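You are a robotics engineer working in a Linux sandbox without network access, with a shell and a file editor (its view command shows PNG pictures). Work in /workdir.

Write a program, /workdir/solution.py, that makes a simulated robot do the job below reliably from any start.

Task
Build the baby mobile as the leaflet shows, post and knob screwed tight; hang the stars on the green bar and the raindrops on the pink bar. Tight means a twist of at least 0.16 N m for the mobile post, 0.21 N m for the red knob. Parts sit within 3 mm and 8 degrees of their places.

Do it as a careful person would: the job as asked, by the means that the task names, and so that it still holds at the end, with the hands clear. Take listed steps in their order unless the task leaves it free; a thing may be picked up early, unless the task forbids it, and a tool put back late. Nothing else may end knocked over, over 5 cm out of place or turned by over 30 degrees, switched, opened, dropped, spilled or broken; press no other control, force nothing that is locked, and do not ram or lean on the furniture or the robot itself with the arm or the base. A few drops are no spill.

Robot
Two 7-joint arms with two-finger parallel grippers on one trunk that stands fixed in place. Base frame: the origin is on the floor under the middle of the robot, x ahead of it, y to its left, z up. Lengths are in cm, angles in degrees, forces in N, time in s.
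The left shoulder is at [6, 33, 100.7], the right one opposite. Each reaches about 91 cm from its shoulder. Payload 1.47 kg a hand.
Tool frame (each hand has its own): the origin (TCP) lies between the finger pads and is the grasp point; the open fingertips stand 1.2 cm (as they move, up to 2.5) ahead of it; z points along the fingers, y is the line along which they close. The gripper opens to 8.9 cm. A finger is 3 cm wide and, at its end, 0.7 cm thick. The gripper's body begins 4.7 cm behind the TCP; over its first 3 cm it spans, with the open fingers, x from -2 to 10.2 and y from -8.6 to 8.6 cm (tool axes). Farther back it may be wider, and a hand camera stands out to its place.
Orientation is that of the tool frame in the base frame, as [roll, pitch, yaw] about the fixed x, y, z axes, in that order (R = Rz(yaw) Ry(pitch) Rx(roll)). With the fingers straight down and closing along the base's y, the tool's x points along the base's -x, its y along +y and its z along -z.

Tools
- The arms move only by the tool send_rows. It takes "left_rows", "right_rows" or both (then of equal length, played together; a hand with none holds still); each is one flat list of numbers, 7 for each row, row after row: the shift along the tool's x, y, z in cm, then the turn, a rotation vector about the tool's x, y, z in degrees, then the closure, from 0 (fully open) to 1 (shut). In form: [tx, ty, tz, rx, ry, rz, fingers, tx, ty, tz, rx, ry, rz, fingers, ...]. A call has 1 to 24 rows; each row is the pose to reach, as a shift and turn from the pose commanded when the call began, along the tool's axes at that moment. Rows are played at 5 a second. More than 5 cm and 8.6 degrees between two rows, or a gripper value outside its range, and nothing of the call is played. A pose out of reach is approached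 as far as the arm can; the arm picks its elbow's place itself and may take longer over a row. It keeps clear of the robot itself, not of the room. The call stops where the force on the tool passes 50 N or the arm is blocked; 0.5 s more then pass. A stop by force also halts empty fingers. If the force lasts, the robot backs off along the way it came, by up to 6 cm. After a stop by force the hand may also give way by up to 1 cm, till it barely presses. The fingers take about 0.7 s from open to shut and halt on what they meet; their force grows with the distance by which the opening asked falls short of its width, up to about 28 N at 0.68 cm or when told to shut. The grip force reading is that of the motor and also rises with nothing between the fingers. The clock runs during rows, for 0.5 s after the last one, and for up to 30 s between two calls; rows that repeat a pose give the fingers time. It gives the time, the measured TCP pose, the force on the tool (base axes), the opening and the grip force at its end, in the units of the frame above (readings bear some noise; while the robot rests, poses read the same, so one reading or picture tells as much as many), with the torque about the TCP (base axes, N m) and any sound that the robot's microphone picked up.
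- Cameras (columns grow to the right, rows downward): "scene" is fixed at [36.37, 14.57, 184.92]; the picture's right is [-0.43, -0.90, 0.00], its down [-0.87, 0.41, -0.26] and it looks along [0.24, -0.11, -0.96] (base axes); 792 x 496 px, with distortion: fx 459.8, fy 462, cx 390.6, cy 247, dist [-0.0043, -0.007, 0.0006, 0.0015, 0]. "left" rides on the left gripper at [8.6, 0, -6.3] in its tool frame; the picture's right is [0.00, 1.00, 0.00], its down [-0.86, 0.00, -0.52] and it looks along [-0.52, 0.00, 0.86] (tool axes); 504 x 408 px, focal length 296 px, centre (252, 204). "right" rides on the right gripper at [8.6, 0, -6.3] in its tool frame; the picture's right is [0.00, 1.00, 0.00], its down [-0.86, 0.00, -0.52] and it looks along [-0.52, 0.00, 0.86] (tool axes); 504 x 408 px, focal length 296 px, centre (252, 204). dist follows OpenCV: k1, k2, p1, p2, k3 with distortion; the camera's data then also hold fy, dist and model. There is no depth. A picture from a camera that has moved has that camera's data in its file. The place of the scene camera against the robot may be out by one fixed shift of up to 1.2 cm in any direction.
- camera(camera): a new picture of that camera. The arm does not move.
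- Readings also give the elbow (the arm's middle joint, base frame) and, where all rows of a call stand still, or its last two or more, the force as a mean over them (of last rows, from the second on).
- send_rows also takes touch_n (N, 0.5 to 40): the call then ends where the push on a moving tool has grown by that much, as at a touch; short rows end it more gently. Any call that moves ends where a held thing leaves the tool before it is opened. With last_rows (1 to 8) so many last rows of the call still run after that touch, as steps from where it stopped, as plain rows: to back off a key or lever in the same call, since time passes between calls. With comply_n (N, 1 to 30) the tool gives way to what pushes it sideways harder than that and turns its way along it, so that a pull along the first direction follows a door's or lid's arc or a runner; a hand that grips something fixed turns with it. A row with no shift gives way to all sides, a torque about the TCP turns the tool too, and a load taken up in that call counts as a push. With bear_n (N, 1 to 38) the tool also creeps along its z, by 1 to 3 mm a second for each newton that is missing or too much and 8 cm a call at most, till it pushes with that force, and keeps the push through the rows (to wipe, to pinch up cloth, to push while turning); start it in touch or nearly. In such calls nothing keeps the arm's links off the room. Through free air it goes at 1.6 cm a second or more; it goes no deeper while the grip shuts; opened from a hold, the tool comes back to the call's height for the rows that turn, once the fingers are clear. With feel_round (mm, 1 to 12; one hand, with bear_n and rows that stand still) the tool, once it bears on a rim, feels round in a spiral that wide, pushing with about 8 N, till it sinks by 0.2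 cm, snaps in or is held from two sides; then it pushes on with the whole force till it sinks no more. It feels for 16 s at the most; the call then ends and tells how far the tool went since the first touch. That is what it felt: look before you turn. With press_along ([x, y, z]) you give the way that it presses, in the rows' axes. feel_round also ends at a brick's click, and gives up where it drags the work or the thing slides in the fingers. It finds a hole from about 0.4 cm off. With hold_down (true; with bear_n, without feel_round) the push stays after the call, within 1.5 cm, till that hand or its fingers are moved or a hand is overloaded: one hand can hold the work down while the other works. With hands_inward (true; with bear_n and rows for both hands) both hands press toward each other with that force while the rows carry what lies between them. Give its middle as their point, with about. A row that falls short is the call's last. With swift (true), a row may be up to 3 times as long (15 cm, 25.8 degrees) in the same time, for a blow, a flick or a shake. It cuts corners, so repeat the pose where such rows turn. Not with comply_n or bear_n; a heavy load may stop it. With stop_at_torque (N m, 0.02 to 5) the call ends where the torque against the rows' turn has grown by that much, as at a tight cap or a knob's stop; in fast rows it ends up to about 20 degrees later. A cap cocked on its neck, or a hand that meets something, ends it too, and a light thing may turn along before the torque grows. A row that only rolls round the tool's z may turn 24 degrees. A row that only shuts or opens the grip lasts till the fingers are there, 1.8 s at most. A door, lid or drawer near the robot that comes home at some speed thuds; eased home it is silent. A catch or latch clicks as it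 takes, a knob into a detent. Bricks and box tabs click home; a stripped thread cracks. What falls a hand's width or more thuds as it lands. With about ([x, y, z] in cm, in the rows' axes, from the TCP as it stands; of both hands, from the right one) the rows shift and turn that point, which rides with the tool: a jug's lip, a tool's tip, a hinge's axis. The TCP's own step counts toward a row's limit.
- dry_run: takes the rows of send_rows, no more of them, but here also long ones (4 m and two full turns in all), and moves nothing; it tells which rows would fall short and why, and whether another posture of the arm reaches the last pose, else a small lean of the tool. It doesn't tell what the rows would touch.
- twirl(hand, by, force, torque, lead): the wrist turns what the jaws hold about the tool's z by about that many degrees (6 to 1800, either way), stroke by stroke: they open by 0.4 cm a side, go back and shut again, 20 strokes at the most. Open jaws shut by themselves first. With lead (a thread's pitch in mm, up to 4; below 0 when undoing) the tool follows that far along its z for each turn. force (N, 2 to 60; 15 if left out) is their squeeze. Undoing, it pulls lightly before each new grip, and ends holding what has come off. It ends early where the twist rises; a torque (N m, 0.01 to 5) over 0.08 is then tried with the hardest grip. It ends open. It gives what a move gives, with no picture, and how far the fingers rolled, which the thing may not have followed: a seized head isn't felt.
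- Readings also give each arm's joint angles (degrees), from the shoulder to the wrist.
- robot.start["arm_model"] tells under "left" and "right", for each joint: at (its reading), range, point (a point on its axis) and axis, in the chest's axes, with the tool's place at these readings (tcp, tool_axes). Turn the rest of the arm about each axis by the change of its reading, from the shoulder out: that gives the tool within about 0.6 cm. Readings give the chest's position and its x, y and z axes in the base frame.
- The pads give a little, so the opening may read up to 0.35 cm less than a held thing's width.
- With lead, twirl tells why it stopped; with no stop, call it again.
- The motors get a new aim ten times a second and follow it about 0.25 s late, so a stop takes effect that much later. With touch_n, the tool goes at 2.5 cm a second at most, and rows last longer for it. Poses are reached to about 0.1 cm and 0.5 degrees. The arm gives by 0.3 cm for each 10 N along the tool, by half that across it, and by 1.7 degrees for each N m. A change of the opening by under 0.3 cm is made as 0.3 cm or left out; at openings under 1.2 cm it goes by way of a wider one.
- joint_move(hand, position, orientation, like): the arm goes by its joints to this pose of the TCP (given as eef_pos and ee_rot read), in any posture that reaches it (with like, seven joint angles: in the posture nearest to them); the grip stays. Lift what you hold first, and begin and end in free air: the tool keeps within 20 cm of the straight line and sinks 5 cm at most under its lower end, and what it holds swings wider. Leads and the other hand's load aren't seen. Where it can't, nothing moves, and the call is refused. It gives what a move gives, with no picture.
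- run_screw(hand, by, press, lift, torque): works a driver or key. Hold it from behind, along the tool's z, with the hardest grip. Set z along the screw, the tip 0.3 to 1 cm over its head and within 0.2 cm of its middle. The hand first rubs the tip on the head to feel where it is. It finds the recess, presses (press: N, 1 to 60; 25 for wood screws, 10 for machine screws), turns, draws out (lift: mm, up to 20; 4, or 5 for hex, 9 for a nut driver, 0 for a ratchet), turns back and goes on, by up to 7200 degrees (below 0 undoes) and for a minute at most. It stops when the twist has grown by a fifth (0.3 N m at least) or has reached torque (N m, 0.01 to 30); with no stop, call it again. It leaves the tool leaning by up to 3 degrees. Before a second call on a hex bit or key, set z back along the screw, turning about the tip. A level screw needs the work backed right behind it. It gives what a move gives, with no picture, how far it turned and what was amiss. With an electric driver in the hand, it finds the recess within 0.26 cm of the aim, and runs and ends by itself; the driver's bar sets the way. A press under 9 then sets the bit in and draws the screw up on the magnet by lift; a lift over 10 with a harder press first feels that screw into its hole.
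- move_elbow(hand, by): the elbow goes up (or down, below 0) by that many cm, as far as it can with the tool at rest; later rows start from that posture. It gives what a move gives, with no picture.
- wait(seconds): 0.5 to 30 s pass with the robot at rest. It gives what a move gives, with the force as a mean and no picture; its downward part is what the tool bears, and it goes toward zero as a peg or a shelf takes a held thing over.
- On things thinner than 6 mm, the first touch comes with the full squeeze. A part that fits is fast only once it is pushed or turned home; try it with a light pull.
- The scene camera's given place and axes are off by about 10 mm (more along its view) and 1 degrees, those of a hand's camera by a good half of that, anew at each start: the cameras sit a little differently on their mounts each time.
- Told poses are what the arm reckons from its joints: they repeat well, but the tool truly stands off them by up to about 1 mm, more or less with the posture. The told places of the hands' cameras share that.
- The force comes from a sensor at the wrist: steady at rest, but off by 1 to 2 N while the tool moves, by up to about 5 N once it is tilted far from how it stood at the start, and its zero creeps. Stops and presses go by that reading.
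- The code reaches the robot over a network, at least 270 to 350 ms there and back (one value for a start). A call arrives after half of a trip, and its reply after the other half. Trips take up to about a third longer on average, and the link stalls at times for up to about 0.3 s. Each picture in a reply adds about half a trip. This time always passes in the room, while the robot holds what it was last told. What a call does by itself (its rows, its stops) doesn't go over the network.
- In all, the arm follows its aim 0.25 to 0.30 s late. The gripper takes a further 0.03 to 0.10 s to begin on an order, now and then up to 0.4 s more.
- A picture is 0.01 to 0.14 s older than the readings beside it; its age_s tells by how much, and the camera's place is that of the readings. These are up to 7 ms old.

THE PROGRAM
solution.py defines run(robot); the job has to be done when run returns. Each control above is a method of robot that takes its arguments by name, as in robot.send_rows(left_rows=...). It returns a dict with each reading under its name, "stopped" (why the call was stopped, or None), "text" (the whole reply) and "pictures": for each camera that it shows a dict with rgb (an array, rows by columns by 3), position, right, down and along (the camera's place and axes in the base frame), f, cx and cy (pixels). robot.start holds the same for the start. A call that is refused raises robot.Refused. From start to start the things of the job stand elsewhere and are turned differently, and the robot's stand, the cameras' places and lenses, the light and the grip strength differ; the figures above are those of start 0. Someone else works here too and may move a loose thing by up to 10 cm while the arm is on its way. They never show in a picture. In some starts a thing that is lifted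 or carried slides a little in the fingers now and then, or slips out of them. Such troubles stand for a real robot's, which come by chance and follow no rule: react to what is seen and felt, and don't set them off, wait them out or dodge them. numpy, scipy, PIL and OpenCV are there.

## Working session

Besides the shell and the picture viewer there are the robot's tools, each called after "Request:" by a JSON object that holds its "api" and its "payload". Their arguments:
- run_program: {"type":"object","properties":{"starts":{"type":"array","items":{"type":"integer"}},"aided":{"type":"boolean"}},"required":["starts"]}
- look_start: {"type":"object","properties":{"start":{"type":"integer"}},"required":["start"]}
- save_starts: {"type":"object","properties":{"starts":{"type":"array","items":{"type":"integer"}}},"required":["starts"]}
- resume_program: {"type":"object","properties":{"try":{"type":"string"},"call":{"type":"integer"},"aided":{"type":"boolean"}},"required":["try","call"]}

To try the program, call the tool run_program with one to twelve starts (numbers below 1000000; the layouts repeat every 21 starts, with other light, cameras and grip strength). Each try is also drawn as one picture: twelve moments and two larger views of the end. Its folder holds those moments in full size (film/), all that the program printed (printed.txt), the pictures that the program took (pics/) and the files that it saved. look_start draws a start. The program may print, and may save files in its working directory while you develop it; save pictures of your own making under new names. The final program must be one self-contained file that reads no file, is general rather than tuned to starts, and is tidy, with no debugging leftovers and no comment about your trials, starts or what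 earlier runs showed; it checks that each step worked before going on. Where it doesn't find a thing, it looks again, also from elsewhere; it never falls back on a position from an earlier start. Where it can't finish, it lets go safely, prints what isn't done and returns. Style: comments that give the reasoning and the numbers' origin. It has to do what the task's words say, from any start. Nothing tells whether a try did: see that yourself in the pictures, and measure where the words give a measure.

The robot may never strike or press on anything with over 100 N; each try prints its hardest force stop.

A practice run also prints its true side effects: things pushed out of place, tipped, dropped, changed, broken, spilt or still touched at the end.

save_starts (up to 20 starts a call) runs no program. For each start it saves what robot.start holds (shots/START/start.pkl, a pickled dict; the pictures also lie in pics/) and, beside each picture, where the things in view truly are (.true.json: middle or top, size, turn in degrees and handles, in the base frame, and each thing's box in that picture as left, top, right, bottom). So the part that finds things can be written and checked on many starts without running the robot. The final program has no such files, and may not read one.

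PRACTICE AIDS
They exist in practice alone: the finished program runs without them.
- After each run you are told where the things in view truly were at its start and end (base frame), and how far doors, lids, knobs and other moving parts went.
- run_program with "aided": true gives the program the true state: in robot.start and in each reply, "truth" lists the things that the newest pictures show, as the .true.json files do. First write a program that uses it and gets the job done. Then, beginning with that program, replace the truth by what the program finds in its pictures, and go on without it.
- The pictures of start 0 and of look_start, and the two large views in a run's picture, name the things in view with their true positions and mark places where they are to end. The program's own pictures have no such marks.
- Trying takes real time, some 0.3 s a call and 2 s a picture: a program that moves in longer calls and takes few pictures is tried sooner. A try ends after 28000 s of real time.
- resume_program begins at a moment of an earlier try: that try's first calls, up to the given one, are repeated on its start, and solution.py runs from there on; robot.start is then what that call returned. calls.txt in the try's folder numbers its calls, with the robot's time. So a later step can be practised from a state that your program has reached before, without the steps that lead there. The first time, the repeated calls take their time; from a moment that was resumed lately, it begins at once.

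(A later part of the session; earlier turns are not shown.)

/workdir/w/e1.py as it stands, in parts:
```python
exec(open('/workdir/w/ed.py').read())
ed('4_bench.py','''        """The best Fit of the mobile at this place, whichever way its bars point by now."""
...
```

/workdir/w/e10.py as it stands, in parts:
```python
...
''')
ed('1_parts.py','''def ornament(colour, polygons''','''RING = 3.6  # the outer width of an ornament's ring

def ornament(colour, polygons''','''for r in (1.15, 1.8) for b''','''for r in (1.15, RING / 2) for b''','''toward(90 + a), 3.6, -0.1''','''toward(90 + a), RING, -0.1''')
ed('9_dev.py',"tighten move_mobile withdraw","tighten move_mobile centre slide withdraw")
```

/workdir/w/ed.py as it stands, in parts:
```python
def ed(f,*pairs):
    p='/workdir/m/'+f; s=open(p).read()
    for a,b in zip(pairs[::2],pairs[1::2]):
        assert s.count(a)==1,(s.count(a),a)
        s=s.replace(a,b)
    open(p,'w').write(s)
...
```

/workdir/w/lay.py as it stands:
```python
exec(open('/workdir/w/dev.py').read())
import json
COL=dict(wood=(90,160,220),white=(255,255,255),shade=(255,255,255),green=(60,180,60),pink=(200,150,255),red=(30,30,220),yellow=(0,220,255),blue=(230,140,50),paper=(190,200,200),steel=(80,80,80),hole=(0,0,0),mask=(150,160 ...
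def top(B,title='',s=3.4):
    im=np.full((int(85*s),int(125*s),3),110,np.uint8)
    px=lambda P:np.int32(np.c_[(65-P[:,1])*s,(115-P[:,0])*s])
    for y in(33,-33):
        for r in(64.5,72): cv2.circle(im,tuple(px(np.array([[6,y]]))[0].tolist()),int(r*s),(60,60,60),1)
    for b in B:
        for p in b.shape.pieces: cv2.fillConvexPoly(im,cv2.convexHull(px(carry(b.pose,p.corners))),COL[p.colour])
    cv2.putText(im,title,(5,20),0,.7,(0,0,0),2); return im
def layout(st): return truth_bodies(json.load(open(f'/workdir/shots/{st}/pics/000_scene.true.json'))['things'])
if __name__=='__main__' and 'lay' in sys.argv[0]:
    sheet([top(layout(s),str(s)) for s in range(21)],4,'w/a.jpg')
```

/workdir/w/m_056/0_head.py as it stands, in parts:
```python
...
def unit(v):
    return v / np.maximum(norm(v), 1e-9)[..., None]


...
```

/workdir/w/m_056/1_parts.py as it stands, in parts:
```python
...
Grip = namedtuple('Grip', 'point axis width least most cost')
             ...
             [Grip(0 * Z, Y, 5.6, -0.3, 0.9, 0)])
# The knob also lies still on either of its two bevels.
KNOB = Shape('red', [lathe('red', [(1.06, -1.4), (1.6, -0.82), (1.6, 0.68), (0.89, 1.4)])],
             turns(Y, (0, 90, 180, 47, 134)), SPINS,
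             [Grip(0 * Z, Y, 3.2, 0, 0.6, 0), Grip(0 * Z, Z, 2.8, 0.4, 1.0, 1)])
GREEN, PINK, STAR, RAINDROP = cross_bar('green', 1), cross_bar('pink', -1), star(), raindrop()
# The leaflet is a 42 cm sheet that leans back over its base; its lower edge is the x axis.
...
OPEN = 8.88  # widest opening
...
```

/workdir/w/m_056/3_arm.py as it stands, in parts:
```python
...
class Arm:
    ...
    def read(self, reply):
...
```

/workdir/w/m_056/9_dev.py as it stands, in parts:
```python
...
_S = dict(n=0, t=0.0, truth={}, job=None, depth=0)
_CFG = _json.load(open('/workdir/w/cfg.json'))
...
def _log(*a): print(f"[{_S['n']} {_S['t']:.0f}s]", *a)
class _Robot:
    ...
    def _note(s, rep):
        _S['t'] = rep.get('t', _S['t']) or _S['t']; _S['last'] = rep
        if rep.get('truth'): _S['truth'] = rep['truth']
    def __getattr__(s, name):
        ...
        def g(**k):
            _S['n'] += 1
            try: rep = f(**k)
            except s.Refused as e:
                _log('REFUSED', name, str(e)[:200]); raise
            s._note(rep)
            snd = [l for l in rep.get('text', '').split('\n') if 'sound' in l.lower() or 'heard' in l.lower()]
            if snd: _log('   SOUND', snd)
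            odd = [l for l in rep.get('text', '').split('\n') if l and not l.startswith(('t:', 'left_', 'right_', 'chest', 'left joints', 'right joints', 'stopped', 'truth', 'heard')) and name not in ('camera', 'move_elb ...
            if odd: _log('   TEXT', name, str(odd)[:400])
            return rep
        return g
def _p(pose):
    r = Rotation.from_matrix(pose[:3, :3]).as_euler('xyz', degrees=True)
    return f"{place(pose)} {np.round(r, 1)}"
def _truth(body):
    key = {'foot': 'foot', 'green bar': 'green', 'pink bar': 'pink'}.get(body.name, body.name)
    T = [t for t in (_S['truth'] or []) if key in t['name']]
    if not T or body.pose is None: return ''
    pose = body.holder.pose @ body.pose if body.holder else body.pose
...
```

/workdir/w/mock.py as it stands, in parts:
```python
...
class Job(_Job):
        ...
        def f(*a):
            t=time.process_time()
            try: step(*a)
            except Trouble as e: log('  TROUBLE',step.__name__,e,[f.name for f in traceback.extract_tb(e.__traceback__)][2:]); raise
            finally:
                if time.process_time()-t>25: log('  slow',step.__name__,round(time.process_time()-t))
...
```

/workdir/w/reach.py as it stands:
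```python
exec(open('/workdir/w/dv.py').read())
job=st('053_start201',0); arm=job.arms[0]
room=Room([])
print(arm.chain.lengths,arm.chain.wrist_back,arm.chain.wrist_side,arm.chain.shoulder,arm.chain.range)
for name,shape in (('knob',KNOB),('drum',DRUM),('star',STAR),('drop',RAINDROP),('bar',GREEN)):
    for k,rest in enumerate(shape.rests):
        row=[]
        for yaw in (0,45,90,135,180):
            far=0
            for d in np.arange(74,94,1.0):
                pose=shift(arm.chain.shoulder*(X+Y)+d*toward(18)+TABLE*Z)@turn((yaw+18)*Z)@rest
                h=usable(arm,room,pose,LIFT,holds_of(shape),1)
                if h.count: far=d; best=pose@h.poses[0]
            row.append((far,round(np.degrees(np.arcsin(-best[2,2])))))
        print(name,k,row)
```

View /workdir/w/sheet.png

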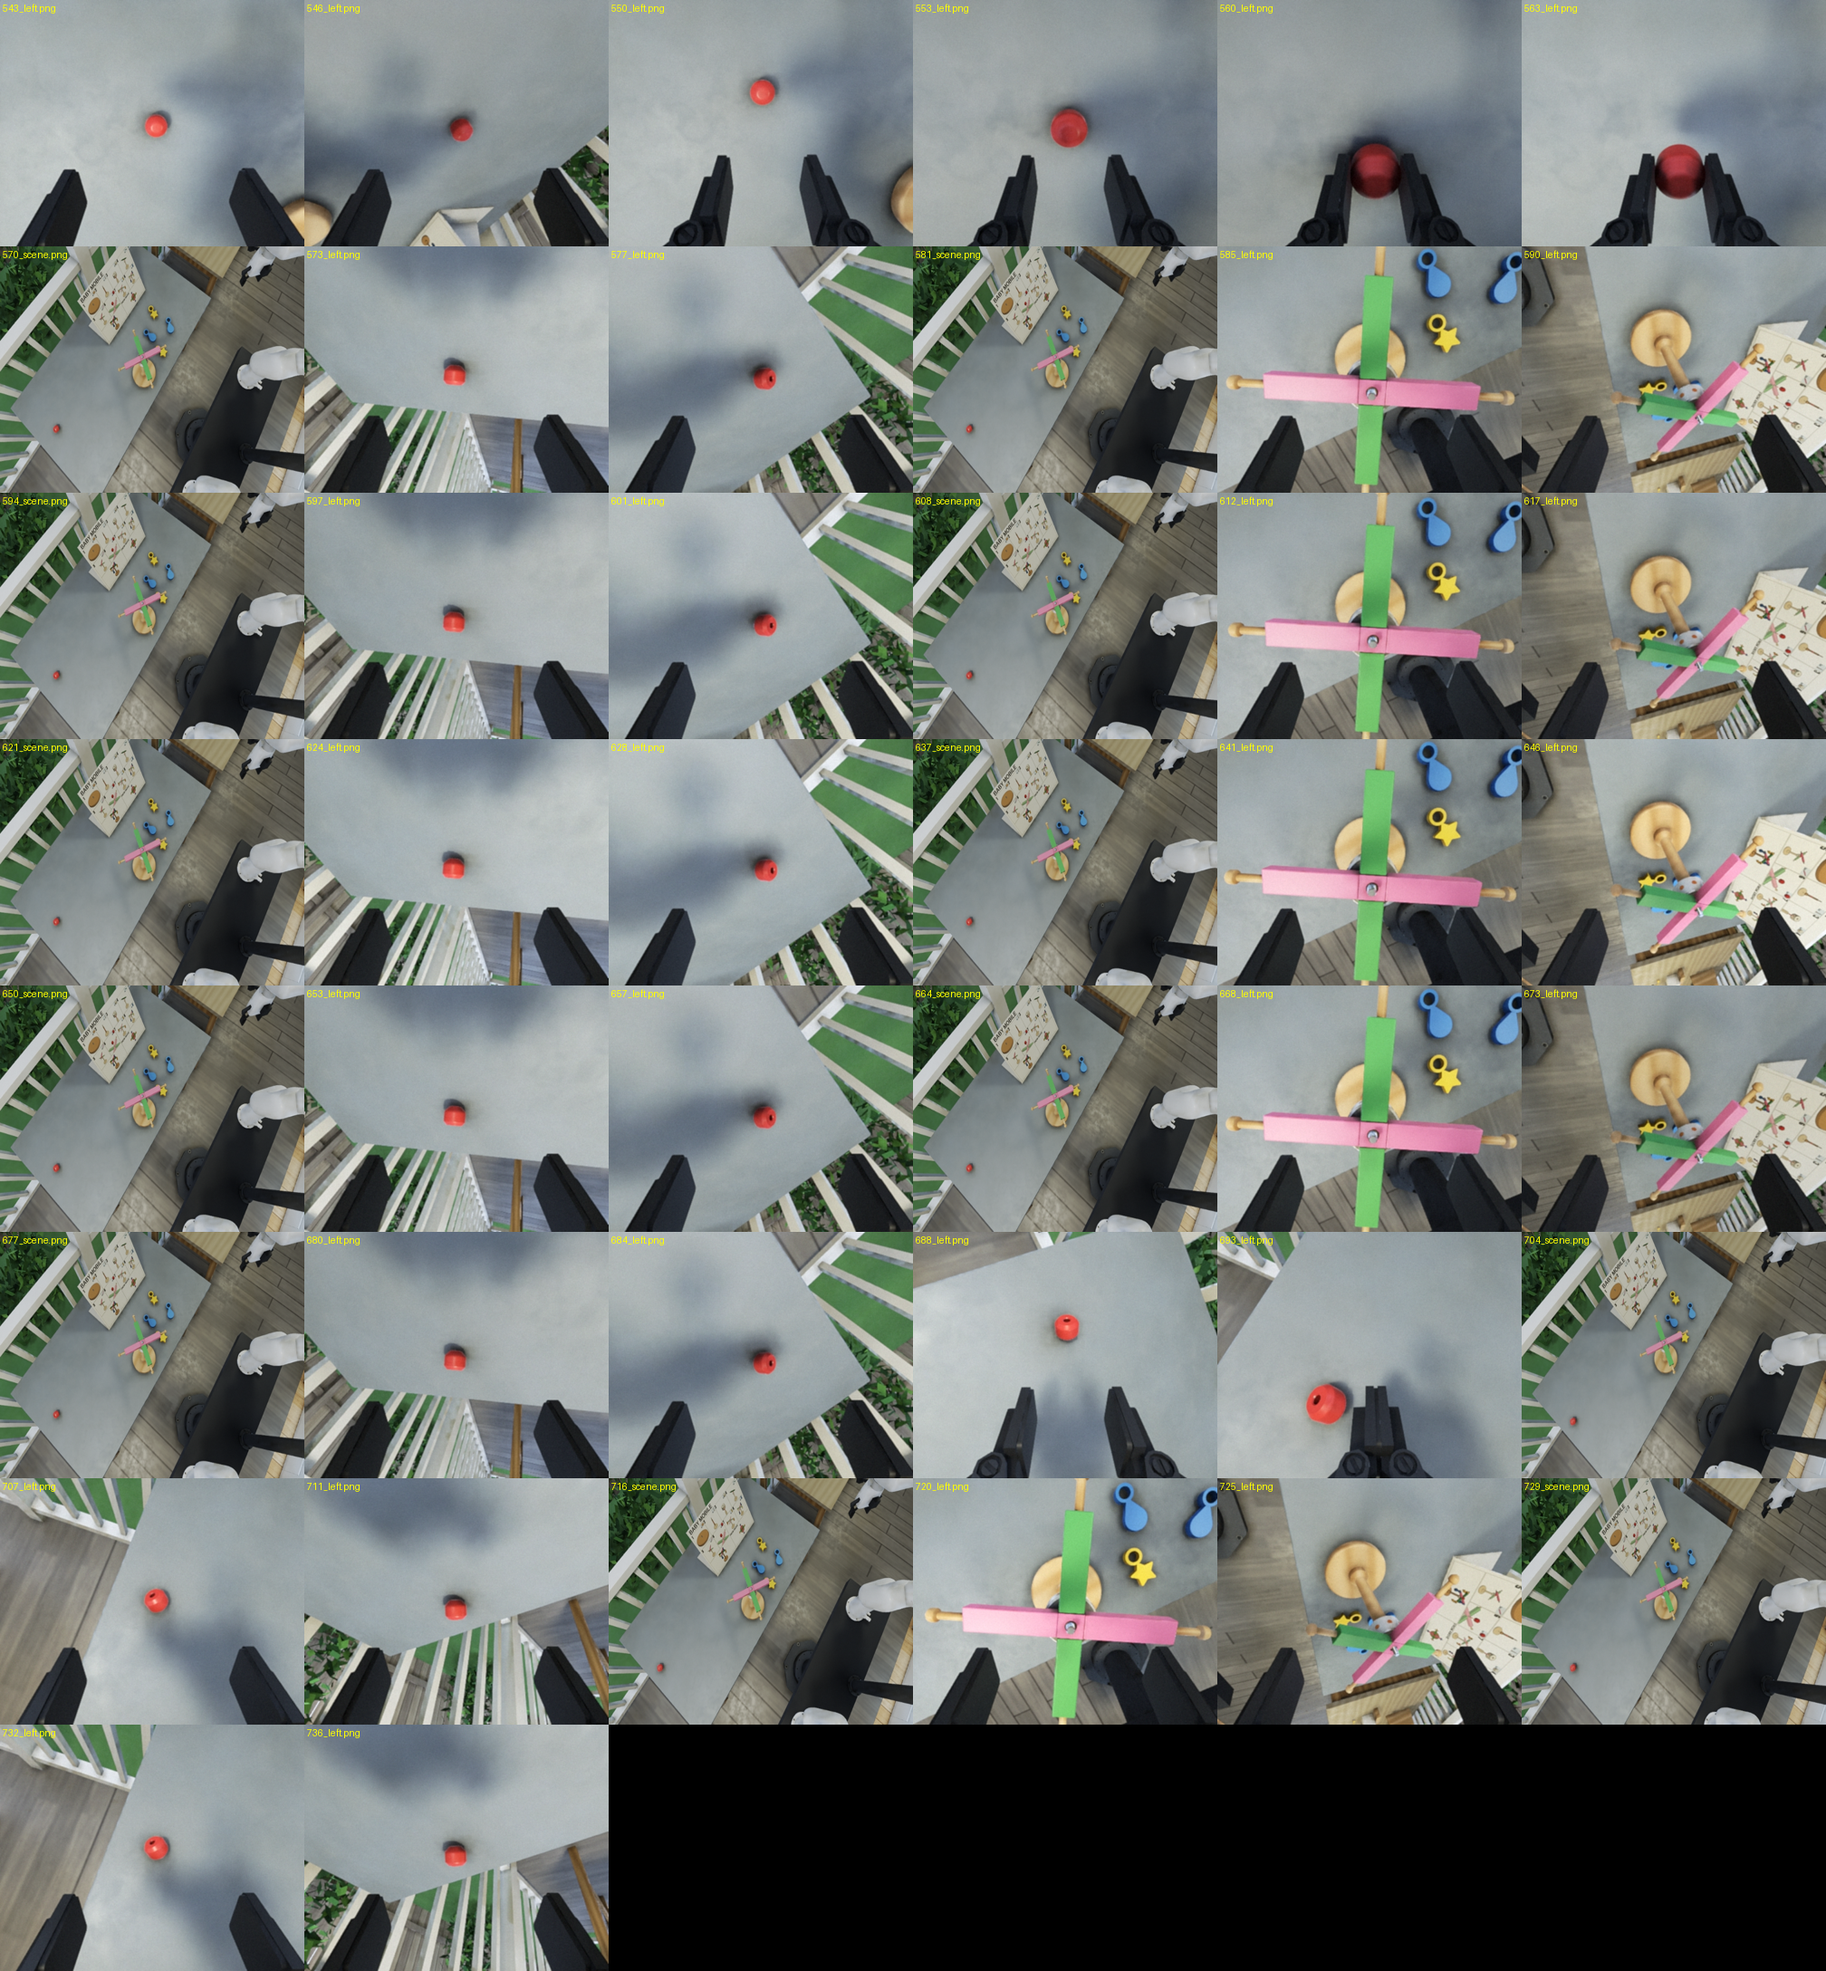

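```bash
cd /workdir; cat > w/e2.py <<'E'
exec(open('/workdir/w/ed.py').read())
ed('1_parts.py','''# The knob also lies still on either of its two bevels.
''','''# The knob also lies still on either of its two bevels, and can be gripped across them.
''','''             [Grip(0 * Z, Y, 3.2, 0, 0.6, 0), Grip(0 * Z, Z, 2.8, 0.4, 1.0, 1)])
''','''             [Grip(0 * Z, Y, 3.2, 0, 0.6, 0), Grip(0 * Z, Z, 2.8, 0.4, 1.0, 1),
              Grip(0 * Z, unit(Y + Z), 3.35, 0.4, 0.8, 4)])
''')
E
python w/e2.py; sed -i "s/for name,shape in (.*/for name,shape in (('knob',KNOB),):/; s/for yaw in (0,45,90,135,180)/for yaw in range(0,181,22)/" w/reach.py; echo "print(holds_of(KNOB).count, np.unique(holds_of(KNOB).widths,return_counts=True))" >> w/reach.py; OMP_NUM_THREADS=1 python w/reach.py | sed 's/np.float64//g'; cat w/slips.py | head -40
```

```text
[29.77 35.11] 24.678222931562942 7.606815397853886 [  5.99  32.99 100.69] [[-175.  175.]
 [-116.  118.]
 [-175.  175.]
 [  -3.  181.]
 [-175.  175.]
 [ -95.  178.]
 [-175.  175.]]
knob 0 [((88.0), 45), ((86.0), 45), ((88.0), 45), ((86.0), 45), ((87.0), 45), ((87.0), 45), ((87.0), 45), ((87.0), 45), ((87.0), 45)]
knob 1 [((88.0), 45), ((86.0), 45), ((87.0), 45), ((87.0), 25), ((87.0), 45), ((86.0), 45), ((86.0), 48), ((87.0), 30), ((86.0), 25)]
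knob 2 [((88.0), 45), ((86.0), 45), ((88.0), 45), ((86.0), 45), ((87.0), 45), ((87.0), 45), ((87.0), 45), ((87.0), 45), ((87.0), 45)]
knob 3 [((87.0), 47), ((87.0), 45), ((87.0), 30), ((86.0), 51), ((86.0), 49), ((86.0), 49), ((87.0), 24), ((87.0), 28), ((85.0), 57)]
knob 4 [((88.0), 44), ((87.0), 44), ((87.0), 24), ((86.0), 49), ((87.0), 45), ((86.0), 51), ((87.0), 21), ((87.0), 31), ((87.0), 46)]
17856 (array([2.8 , 3.2 , 3.35]), array([  576,  6912, 10368]))
exec(open('/workdir/w/dv.py').read())
import re
rows=[]
for f in sorted(glob.glob('/workdir/runs/0[3-9][0-9]_*/log.txt')):
    run=f.split('/')[-2]; L=open(f).read().split('\n')
    for i,l in enumerate(L):
        m=re.search(r'^\[(\d+) .*TROUBLE the (.*) slipped out of the fingers < (.*)',l)
        if not m: continue
        n,name=int(m.group(1)),m.group(2)
        ns=sorted(int(g.split('_')[-1][:-4]) for g in glob.glob(f'/workdir/runs/{run}/state_*.pkl'))
        ns=[k for k in ns if k>=n]
        if not ns: continue
        try: job,_=_load(f'/workdir/runs/{run}/state_{ns[0]}.pkl')
        except Exception as e: continue
        c=[b for b in job.bodies if b.name==name and not b.sure]
        if not c: continue
        b=max(c,key=lambda b:b.middle[2])
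        end=None
        for l2 in L[i:]:
            if 'nowhere' in l2: break
            m2=re.search(r'believe '+name+r' True sup \S+ n \S+ \[([^\]]*)\] \[([^\]]*)\]',l2)
            if m2 and 'held' not in l2:
                p=shift([float(x) for x in m2.group(1).split()]); p[:3,:3]=Rotation.from_euler('xyz',[float(x) for x in m2.group(2).split()],degrees=True).as_matrix()
                e=b.at(p).middle
                if any(o is not b and o.name==name and norm(o.middle-e)<2 for o in job.bodies): continue
                end=e; break
        # time since the grip
        g=[l2 for l2 in L[:i] if ' grip ' in l2][-1]; dt=int(l.split()[1][:-2])-int(g.split()[1][:-2])
        rows.append((name,b.height,run,n,b.middle,end,job.off_table(b.middle),dt,m.group(3).replace('send < ','').replace('play < ','').replace('travel < go < ','go ')[:28], level_distance(b.middle,place(job.mobile.pose))))
for r in sorted(rows,key=lambda r:(r[0][-3:],r[1])):
    print(f'{r[0]:9s} h {r[1]:5.1f} {r[2]} {r[3]:4d} at',np.round(r[4][:2]),'edge %.0f mob %.0f'%(r[6],r[9]),'moved',None if r[5] is None else np.round((r[5]-r[4])[:2]),'dt',r[7],r[8])
```

```bash
cd /workdir; sed -i 's/Grip(0 \* Z, unit(Y + Z), 3.35, 0.4, 0.8, 4)/Grip(0 * Z, unit(Y + Z), 3.35, 0.5, 0.7, 4)/' m/1_parts.py; cat > w/e3.py <<'E'
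exec(open('/workdir/w/ed.py').read())
ed('9_dev.py','''            _S['n'] += 1
            try: rep = f(**k)
''','''            _S['n'] += 1
            cut = False
            if name == 'send_rows' and _CFG.get('drops') and _S['job'] and 'bear_n' not in k and _S.get('drops', 0) < _CFG.get('most', 4):
                for a in _S['job'].arms:
                    key = a.side + '_rows'
                    if key in k and a.held and a.held is not _S['job'].mobile:
                        rows = np.reshape(k[key], (-1, 7))
                        rng = _S.setdefault('rng', np.random.default_rng(int(abs(np.sum(s.start['pictures']['scene']['rgb'], dtype=float)))))
                        hit = np.flatnonzero(rng.random(len(rows)) < _CFG['drops'] * (0.3 if 'touch_n' in k else 1) * (2 if a.held.shape is KNOB else 1))
                        if len(hit) and len(rows) > 2:
                            j = min(hit[0], 12)
                            rows = rows[np.minimum(np.arange(j + 9), min(j + 2, len(rows) - 1))].copy()
                            rows[j:j + 4, 6] = max(1 - (a.gap + 0.9) / OPEN, 0)
                            k = {key: rows.ravel().tolist()}; cut = True
                            _S['drops'] = _S.get('drops', 0) + 1
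                            _log('INJECT drop', a.held.name, 'row', j, 'from', _p(a.pose))
            try: rep = f(**k)
''','''            s._note(rep)
            snd''','''            if cut and not rep['stopped']: rep = dict(rep, stopped='injected')
            s._note(rep)
            snd''')
E
python w/e3.py; echo '{"views":1,"drops":0.004,"most":4}' > w/cfg.json; ./mk.sh; rm -f runs/04*/view_*.pkl runs/050*/view_*.pkl; df -h . | tail -1; (OMP_NUM_THREADS=1 timeout 500 python w/mock.py 3 2>&1 | tail -5)
```

```text
2623 solution.py
/dev/vda        252G   28G   54G  35% /
  File "<string>", line 1989, in sight_mobile
  File "<string>", line 1984, in shown
  File "<string>", line 1984, in <genexpr>
AttributeError: 'types.SimpleNamespace' object has no attribute 'sample'
```

```bash
cd /workdir; grep -n "SimpleNamespace\|sight_mobile" w/mock.py
```

```text
10:    def look(s): return types.SimpleNamespace(camera=s.camera,tool=s.pose)
```

```bash
cd /workdir; sed -i 's/types.SimpleNamespace(camera=s.camera,tool=s.pose)/types.SimpleNamespace(camera=s.camera,tool=s.pose,rgb=np.zeros((1,1,3),np.float32),uncovered=lambda b:1,sample=lambda l,p:np.zeros(1))/' w/mock.py; (OMP_NUM_THREADS=1 timeout 500 python w/mock.py 3 2>&1 | tail -3)
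```

```text
#3 cpu 82 rows 1412: foot [55 -3]; aside post r [62 22] 1; aside post l [65 30] 0; turn 60 ; turn 90 ; turn 90 ; turn 90 ; turn 105 ; turn 105 
```

Request:
{"api": "run_program", "payload": {"starts": [236,237,238,239,240,242,243,244,245,246,247,248], "aided": true}}

```text
start 236: the program ran to its end; ended at 2140 s after 1143 calls; force stops 0; side effects: none; picture: runs/058_start236/film.png
truly, at the start (base frame, cm): mobile foot middle [60.7, 3.0, 75.9], turned 74.0 degrees; mobile drum middle [71.7, 32.6, 75.5], turned 161.0 degrees; green cross bar middle [52.6, 33.3, 74.8], turned -97.0 degrees; pink cross bar middle [61.0, 34.5, 74.8], turned 92.0 degrees; wooden star middle [57.2, -13.1, 74.8], turned -53.0 degrees; wooden star middle [72.9, -24.7, 74.8], turned -109.0 degrees; wooden raindrop middle [58.8, -25.7, 74.8], turned -63.0 degrees; wooden raindrop middle [70.0, -12.2, 74.8], turned -97.0 degrees; mobile post middle [89.7, 19.5, 75.6], turned -74.0 degrees; red knob middle [74.4, 22.5, 75.4], turned -139.0 degrees
truly, at the end (base frame, cm): mobile foot middle [61.1, 2.8, 75.9], turned -106.0 degrees; mobile drum middle [61.1, 2.8, 94.9], turned -56.0 degrees; green cross bar middle [61.1, 2.8, 97.2], turned -171.0 degrees; pink cross bar middle [61.1, 2.7, 97.2], turned -81.0 degrees; wooden star middle [49.9, 1.0, 93.9], turned -81.0 degrees; wooden star middle [72.1, 4.6, 93.9], turned 99.0 degrees; wooden raindrop middle [62.7, -8.5, 93.4], turned 9.0 degrees; wooden raindrop middle [59.4, 14.0, 93.4], turned -171.0 degrees; mobile post middle [61.1, 2.8, 87.8], turned -42.0 degrees; red knob middle [61.1, 2.8, 99.4], turned 15.0 degrees

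start 237: the program ran to its end; ended at 1875 s after 1006 calls; force stops 0; side effects: none; picture: runs/058_start237/film.png
truly, at the start (base frame, cm): mobile foot middle [69.2, -2.8, 75.9], turned -11.0 degrees; mobile drum middle [77.5, 31.0, 75.5], turned -174.0 degrees; green cross bar middle [57.5, 37.3, 74.8], turned 49.0 degrees; pink cross bar middle [87.5, 12.8, 74.8], turned -78.0 degrees; wooden star middle [56.7, -17.2, 74.8], turned -74.0 degrees; wooden star middle [76.2, -25.4, 74.8], turned -86.0 degrees; wooden raindrop middle [63.5, -34.1, 74.8], turned -87.0 degrees; wooden raindrop middle [73.5, -16.3, 74.8], turned -89.0 degrees; mobile post middle [67.8, 17.8, 75.6], turned 153.0 degrees; red knob middle [54.7, 0.1, 75.4], turned -149.0 degrees
truly, at the end (base frame, cm): mobile foot middle [62.9, 8.6, 75.9], turned -173.0 degrees; mobile drum middle [62.8, 8.6, 94.9], turned 23.0 degrees; green cross bar middle [62.9, 8.6, 97.2], turned -164.0 degrees; pink cross bar middle [62.8, 8.6, 97.2], turned 105.0 degrees; wooden star middle [51.9, 5.6, 93.9], turned -74.0 degrees; wooden star middle [73.6, 11.6, 93.9], turned 106.0 degrees; wooden raindrop middle [65.8, -2.3, 93.4], turned 15.0 degrees; wooden raindrop middle [59.8, 19.4, 93.4], turned -165.0 degrees; mobile post middle [62.9, 8.6, 87.8], turned 21.0 degrees; red knob middle [62.9, 8.6, 99.4], turned -52.0 degrees

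start 238: the program ran to its end; ended at 2482 s after 1269 calls; force stops 0; side effects: none; picture: runs/058_start238/film.png
truly, at the start (base frame, cm): mobile foot middle [70.6, -4.0, 75.9], turned 3.0 degrees; mobile drum middle [75.5, 23.2, 75.5], turned 100.0 degrees; green cross bar middle [51.4, 25.6, 74.8], turned -86.0 degrees; pink cross bar middle [59.0, 33.6, 74.8], turned 101.0 degrees; wooden star middle [57.0, -23.5, 74.8], turned -117.0 degrees; wooden star middle [72.1, -30.8, 74.8], turned -84.0 degrees; wooden raindrop middle [54.9, -36.4, 74.8], turned -97.0 degrees; wooden raindrop middle [71.8, -19.9, 74.8], turned -88.0 degrees; mobile post middle [56.0, -1.0, 75.6], turned -69.0 degrees; red knob middle [68.1, 19.7, 75.4], turned -138.0 degrees
truly, at the end (base frame, cm): mobile foot middle [63.4, 10.9, 75.9], turned 57.0 degrees; mobile drum middle [63.4, 10.9, 94.9], turned 151.0 degrees; green cross bar middle [63.4, 10.9, 97.2], turned -9.0 degrees; pink cross bar middle [63.4, 10.9, 97.2], turned -100.0 degrees; wooden star middle [74.5, 9.1, 93.9], turned 81.0 degrees; wooden star middle [52.3, 12.6, 93.9], turned -99.0 degrees; wooden raindrop middle [61.4, -0.1, 93.4], turned -10.0 degrees; wooden raindrop middle [65.4, 21.9, 93.4], turned -10.0 degrees; mobile post middle [63.4, 10.9, 87.8], turned 38.0 degrees; red knob middle [63.4, 10.9, 99.4], turned 137.0 degrees

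start 239: the program ran to its end; ended at 3647 s after 1622 calls; force stops 0; side effects: mob drum on the floor; picture: runs/058_start239/film.png
truly, at the start (base frame, cm): mobile foot middle [60.7, -15.6, 75.9], turned -160.0 degrees; mobile drum middle [64.7, 1.3, 75.5], turned -19.0 degrees; green cross bar middle [54.2, 10.4, 74.8], turned -101.0 degrees; pink cross bar middle [79.9, 10.4, 74.8], turned 95.0 degrees; wooden star middle [57.6, -34.0, 74.8], turned -72.0 degrees; wooden star middle [74.8, -47.0, 74.8], turned -85.0 degrees; wooden raindrop middle [56.1, -43.6, 74.8], turned -76.0 degrees; wooden raindrop middle [78.5, -35.0, 74.8], turned -105.0 degrees; mobile post middle [87.4, -16.3, 75.6], turned -163.0 degrees; red knob middle [62.0, 9.7, 75.4], turned 134.0 degrees
truly, at the end (base frame, cm): mobile foot middle [56.1, -1.9, 75.9], turned -168.0 degrees; mobile drum middle [19.7, -27.8, 1.5], turned -166.0 degrees; green cross bar middle [60.0, 25.0, 74.8], turned 0.0 degrees; pink cross bar middle [76.2, 9.5, 74.8], turned 105.0 degrees; wooden star middle [57.6, -34.0, 74.8], turned -72.0 degrees; wooden star middle [74.8, -47.0, 74.8], turned -85.0 degrees; wooden raindrop middle [56.1, -43.6, 74.8], turned -76.0 degrees; wooden raindrop middle [78.5, -35.0, 74.8], turned -105.0 degrees; mobile post middle [56.1, -1.9, 87.8], turned -2.0 degrees; red knob middle [62.0, 9.7, 75.4], turned 134.0 degrees

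start 240: the program ran to its end; ended at 3481 s after 1377 calls; force stops 0; side effects: mob knob on the floor; picture: runs/058_start240/film.png
truly, at the start (base frame, cm): mobile foot middle [62.3, 3.4, 75.9], turned 175.0 degrees; mobile drum middle [77.3, 31.8, 75.5], turned -176.0 degrees; green cross bar middle [55.1, 37.7, 74.8], turned 93.0 degrees; pink cross bar middle [60.2, 31.0, 74.8], turned -90.0 degrees; wooden star middle [58.5, -11.5, 74.8], turned -67.0 degrees; wooden star middle [76.2, -23.3, 74.8], turned -127.0 degrees; wooden raindrop middle [60.8, -22.8, 74.8], turned -74.0 degrees; wooden raindrop middle [77.9, -9.1, 74.8], turned -83.0 degrees; mobile post middle [73.6, 21.3, 75.6], turned 0.0 degrees; red knob middle [84.1, -0.2, 75.4], turned 27.0 degrees
truly, at the end (base frame, cm): mobile foot middle [56.0, -2.1, 75.9], turned 174.0 degrees; mobile drum middle [55.9, -2.1, 94.9], turned -180.0 degrees; green cross bar middle [55.9, -2.1, 97.2], turned 179.0 degrees; pink cross bar middle [55.9, -2.1, 97.2], turned -90.0 degrees; wooden star middle [64.9, -32.4, 74.8], turned -121.0 degrees; wooden star middle [76.2, -23.3, 74.8], turned -127.0 degrees; wooden raindrop middle [60.8, -22.8, 74.8], turned -74.0 degrees; wooden raindrop middle [62.6, -42.6, 74.8], turned -150.0 degrees; mobile post middle [56.0, -2.1, 87.8], turned -58.0 degrees; red knob middle [16.2, 54.7, 1.4], turned -13.0 degrees

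start 242: the program ran to its end; ended at 2085 s after 1154 calls; force stops 0; side effects: none; picture: runs/058_start242/film.png
truly, at the start (base frame, cm): mobile foot middle [65.9, -6.5, 75.9], turned -28.0 degrees; mobile drum middle [68.2, 24.9, 75.5], turned 176.0 degrees; green cross bar middle [52.6, 15.8, 74.8], turned 90.0 degrees; pink cross bar middle [60.2, 25.9, 74.8], turned -95.0 degrees; wooden star middle [59.2, -22.4, 74.8], turned -105.0 degrees; wooden star middle [73.5, -32.4, 74.8], turned -111.0 degrees; wooden raindrop middle [59.5, -34.6, 74.8], turned -108.0 degrees; wooden raindrop middle [73.3, -23.0, 74.8], turned -94.0 degrees; mobile post middle [88.0, 1.3, 75.6], turned -79.0 degrees; red knob middle [79.3, 15.0, 75.4], turned -119.0 degrees
truly, at the end (base frame, cm): mobile foot middle [58.3, -0.7, 75.9], turned -165.0 degrees; mobile drum middle [58.2, -0.7, 94.9], turned 12.0 degrees; green cross bar middle [58.3, -0.7, 97.2], turned 16.0 degrees; pink cross bar middle [58.3, -0.7, 97.2], turned 106.0 degrees; wooden star middle [47.5, -3.7, 93.9], turned -74.0 degrees; wooden star middle [69.2, 2.5, 93.9], turned 106.0 degrees; wooden raindrop middle [55.2, 10.1, 93.4], turned -163.0 degrees; wooden raindrop middle [61.5, -11.5, 93.4], turned 16.0 degrees; mobile post middle [58.3, -0.7, 87.8], turned 7.0 degrees; red knob middle [58.3, -0.7, 99.4], turned -63.0 degrees

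start 243: the program ran to its end; ended at 2603 s after 1313 calls; force stops 0; side effects: none; picture: runs/058_start243/film.png
truly, at the start (base frame, cm): mobile foot middle [79.6, 1.6, 75.9], turned 10.0 degrees; mobile drum middle [72.9, 25.8, 75.5], turned -157.0 degrees; green cross bar middle [59.0, 26.0, 74.8], turned -90.0 degrees; pink cross bar middle [65.2, 26.0, 74.8], turned -90.0 degrees; wooden star middle [63.1, -17.3, 74.8], turned -84.0 degrees; wooden star middle [76.6, -27.7, 74.8], turned -98.0 degrees; wooden raindrop middle [63.1, -27.7, 74.8], turned -95.0 degrees; wooden raindrop middle [75.6, -17.5, 74.8], turned -81.0 degrees; mobile post middle [56.4, 7.0, 75.6], turned -73.0 degrees; red knob middle [71.5, 35.5, 75.4], turned -136.0 degrees
truly, at the end (base frame, cm): mobile foot middle [64.5, 15.6, 75.9], turned 163.0 degrees; mobile drum middle [64.5, 15.6, 94.9], turned 2.0 degrees; green cross bar middle [64.4, 15.6, 97.2], turned -166.0 degrees; pink cross bar middle [64.4, 15.6, 97.2], turned 102.0 degrees; wooden star middle [53.4, 13.0, 93.9], turned -76.0 degrees; wooden star middle [75.4, 18.3, 93.9], turned 104.0 degrees; wooden raindrop middle [62.1, 26.7, 93.4], turned -168.0 degrees; wooden raindrop middle [66.8, 4.6, 93.4], turned 12.0 degrees; mobile post middle [64.5, 15.6, 87.8], turned -66.0 degrees; red knob middle [64.5, 15.6, 99.4], turned 3.0 degrees
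solution.py:2541: UserWarning: Gimbal lock detected. Setting third angle to zero since it is not possible to uniquely determine all angles.
  if after: after(self, r, *a, **k)

start 244: the program ran to its end; ended at 4379 s after 2001 calls; force stops 0; side effects: none; picture: runs/058_start244/film.png
truly, at the start (base frame, cm): mobile foot middle [63.3, -14.4, 75.9], turned 73.0 degrees; mobile drum middle [72.0, 17.5, 75.5], turned -160.0 degrees; green cross bar middle [53.6, 12.9, 74.8], turned -85.0 degrees; pink cross bar middle [62.9, 12.1, 74.8], turned -83.0 degrees; wooden star middle [58.5, -31.9, 74.8], turned -60.0 degrees; wooden star middle [71.6, -42.5, 74.8], turned -115.0 degrees; wooden raindrop middle [57.0, -47.5, 74.8], turned -100.0 degrees; wooden raindrop middle [71.9, -30.3, 74.8], turned -111.0 degrees; mobile post middle [86.9, -13.7, 75.6], turned -153.0 degrees; red knob middle [82.7, -1.8, 75.4], turned -42.0 degrees
truly, at the end (base frame, cm): mobile foot middle [56.1, -1.9, 75.9], turned 70.0 degrees; green cross bar middle [56.1, -1.8, 97.2], turned 3.0 degrees; pink cross bar middle [56.1, -1.8, 97.2], turned -87.0 degrees; wooden star middle [58.5, -31.9, 74.8], turned -60.0 degrees; wooden star middle [71.6, -42.5, 74.8], turned -115.0 degrees; wooden raindrop middle [57.0, -47.5, 74.8], turned -100.0 degrees; wooden raindrop middle [71.9, -30.3, 74.8], turned -111.0 degrees; mobile post middle [56.1, -1.9, 87.8], turned 0.0 degrees; red knob middle [17.9, -3.6, 6.1], turned 127.0 degrees

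start 245: the program ran to its end; ended at 2435 s after 1281 calls; force stops 0; side effects: none; picture: runs/058_start245/film.png
truly, at the start (base frame, cm): mobile foot middle [66.3, -8.8, 75.9], turned -73.0 degrees; mobile drum middle [84.1, -18.5, 75.5], turned 48.0 degrees; green cross bar middle [57.0, 22.0, 74.8], turned -89.0 degrees; pink cross bar middle [80.7, 5.7, 74.8], turned -8.0 degrees; wooden star middle [58.2, -28.3, 74.8], turned -83.0 degrees; wooden star middle [71.2, -40.5, 74.8], turned -95.0 degrees; wooden raindrop middle [59.8, -42.0, 74.8], turned -71.0 degrees; wooden raindrop middle [78.7, -28.6, 74.8], turned -113.0 degrees; mobile post middle [50.7, -12.8, 75.6], turned -98.0 degrees; red knob middle [71.9, 20.1, 75.4], turned 97.0 degrees
truly, at the end (base frame, cm): mobile foot middle [56.6, -2.3, 75.9], turned 148.0 degrees; mobile drum middle [56.6, -2.3, 94.9], turned -22.0 degrees; green cross bar middle [56.6, -2.3, 97.2], turned -154.0 degrees; pink cross bar middle [56.6, -2.3, 97.2], turned 115.0 degrees; wooden star middle [66.7, 2.8, 93.9], turned 117.0 degrees; wooden star middle [46.6, -7.2, 93.9], turned -64.0 degrees; wooden raindrop middle [51.9, 7.9, 93.4], turned -155.0 degrees; wooden raindrop middle [61.3, -12.4, 93.4], turned 25.0 degrees; mobile post middle [56.6, -2.3, 87.8], turned 18.0 degrees; red knob middle [56.6, -2.3, 99.4], turned 55.0 degrees

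start 246: the program ran to its end; ended at 2120 s after 1111 calls; force stops 0; side effects: none; picture: runs/058_start246/film.png
truly, at the start (base frame, cm): mobile foot middle [68.9, 4.7, 75.9], turned -166.0 degrees; mobile drum middle [85.0, -1.2, 75.5], turned -41.0 degrees; green cross bar middle [53.6, 30.7, 74.8], turned -81.0 degrees; pink cross bar middle [77.1, 16.7, 74.8], turned 0.0 degrees; wooden star middle [58.9, -10.1, 74.8], turned -90.0 degrees; wooden star middle [80.3, -25.4, 74.8], turned -108.0 degrees; wooden raindrop middle [55.5, -18.5, 74.8], turned -75.0 degrees; wooden raindrop middle [71.4, -13.7, 74.8], turned -71.0 degrees; mobile post middle [78.9, 30.9, 75.6], turned 46.0 degrees; red knob middle [50.3, 4.6, 75.4], turned 79.0 degrees
truly, at the end (base frame, cm): mobile foot middle [62.3, 4.9, 75.9], turned 43.0 degrees; mobile drum middle [62.2, 4.9, 94.9], turned -80.0 degrees; green cross bar middle [62.3, 5.0, 97.2], turned -170.0 degrees; pink cross bar middle [62.3, 5.0, 97.2], turned 100.0 degrees; wooden star middle [51.1, 3.1, 93.9], turned -80.0 degrees; wooden star middle [73.4, 6.9, 93.9], turned 100.0 degrees; wooden raindrop middle [60.4, 16.0, 93.4], turned -170.0 degrees; wooden raindrop middle [64.3, -6.1, 93.4], turned -170.0 degrees; mobile post middle [62.3, 4.9, 87.8], turned 41.0 degrees; red knob middle [62.3, 4.9, 99.4], turned -15.0 degrees

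start 247: the program ran to its end; ended at 1914 s after 1010 calls; force stops 0; side effects: none; picture: runs/058_start247/film.png
truly, at the start (base frame, cm): mobile foot middle [67.2, 1.5, 75.9], turned -100.0 degrees; mobile drum middle [77.8, 16.1, 75.5], turned -112.0 degrees; green cross bar middle [52.9, 33.4, 74.8], turned -86.0 degrees; pink cross bar middle [59.4, 29.7, 74.8], turned -94.0 degrees; wooden star middle [55.2, -14.5, 74.8], turned -92.0 degrees; wooden star middle [77.9, -22.9, 74.8], turned -124.0 degrees; wooden raindrop middle [59.2, -27.0, 74.8], turned -113.0 degrees; wooden raindrop middle [75.4, -11.9, 74.8], turned -79.0 degrees; mobile post middle [82.7, 28.5, 75.6], turned 156.0 degrees; red knob middle [71.5, 40.1, 75.4], turned 167.0 degrees
truly, at the end (base frame, cm): mobile foot middle [59.9, 3.0, 75.9], turned 137.0 degrees; mobile drum middle [59.8, 3.0, 94.9], turned 87.0 degrees; green cross bar middle [59.8, 3.0, 97.2], turned -161.0 degrees; pink cross bar middle [59.8, 3.0, 97.2], turned 109.0 degrees; wooden star middle [49.2, -0.6, 93.9], turned -71.0 degrees; wooden star middle [70.3, 6.8, 93.9], turned 110.0 degrees; wooden raindrop middle [56.1, 13.7, 93.4], turned -161.0 degrees; wooden raindrop middle [63.5, -7.6, 93.4], turned 20.0 degrees; mobile post middle [59.9, 3.0, 87.8], turned 58.0 degrees; red knob middle [59.9, 3.0, 99.4], turned 1.0 degrees
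solution.py:1034: UserWarning: Gimbal lock detected. Setting third angle to zero since it is not possible to uniquely determine all angles.
  reply = self.robot.send_rows(**{self.side + '_rows': rows.ravel().tolist()}, **options)
solution.py:2541: UserWarning: Gimbal lock detected. Setting third angle to zero since it is not possible to uniquely determine all angles.
  if after: after(self, r, *a, **k)

start 248: the program ran to its end; ended at 2464 s after 1225 calls; force stops 0; side effects: none; picture: runs/058_start248/film.png
truly, at the start (base frame, cm): mobile foot middle [61.4, 5.4, 75.9], turned 139.0 degrees; mobile drum middle [67.3, 29.1, 75.5], turned 143.0 degrees; green cross bar middle [53.0, 33.4, 74.8], turned -87.0 degrees; pink cross bar middle [58.7, 34.2, 74.8], turned -95.0 degrees; wooden star middle [59.3, -11.0, 74.8], turned -80.0 degrees; wooden star middle [77.2, -26.5, 74.8], turned -109.0 degrees; wooden raindrop middle [63.0, -26.8, 74.8], turned -130.0 degrees; wooden raindrop middle [70.7, -13.8, 74.8], turned -87.0 degrees; mobile post middle [79.8, -7.7, 75.6], turned -106.0 degrees; red knob middle [81.4, 32.0, 75.4], turned 67.0 degrees
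truly, at the end (base frame, cm): mobile foot middle [62.5, 4.1, 75.9], turned 162.0 degrees; mobile drum middle [62.6, 4.1, 94.9], turned 135.0 degrees; green cross bar middle [62.6, 4.1, 97.2], turned 3.0 degrees; pink cross bar middle [62.6, 4.1, 97.2], turned -87.0 degrees; wooden star middle [73.6, 4.7, 93.9], turned 93.0 degrees; wooden star middle [51.3, 3.6, 93.9], turned -87.0 degrees; wooden raindrop middle [62.0, 15.4, 93.4], turned -178.0 degrees; wooden raindrop middle [63.2, -7.2, 93.4], turned 3.0 degrees; mobile post middle [62.5, 4.1, 87.8], turned 163.0 degrees; red knob middle [62.5, 4.1, 99.4], turned 64.0 degrees
```

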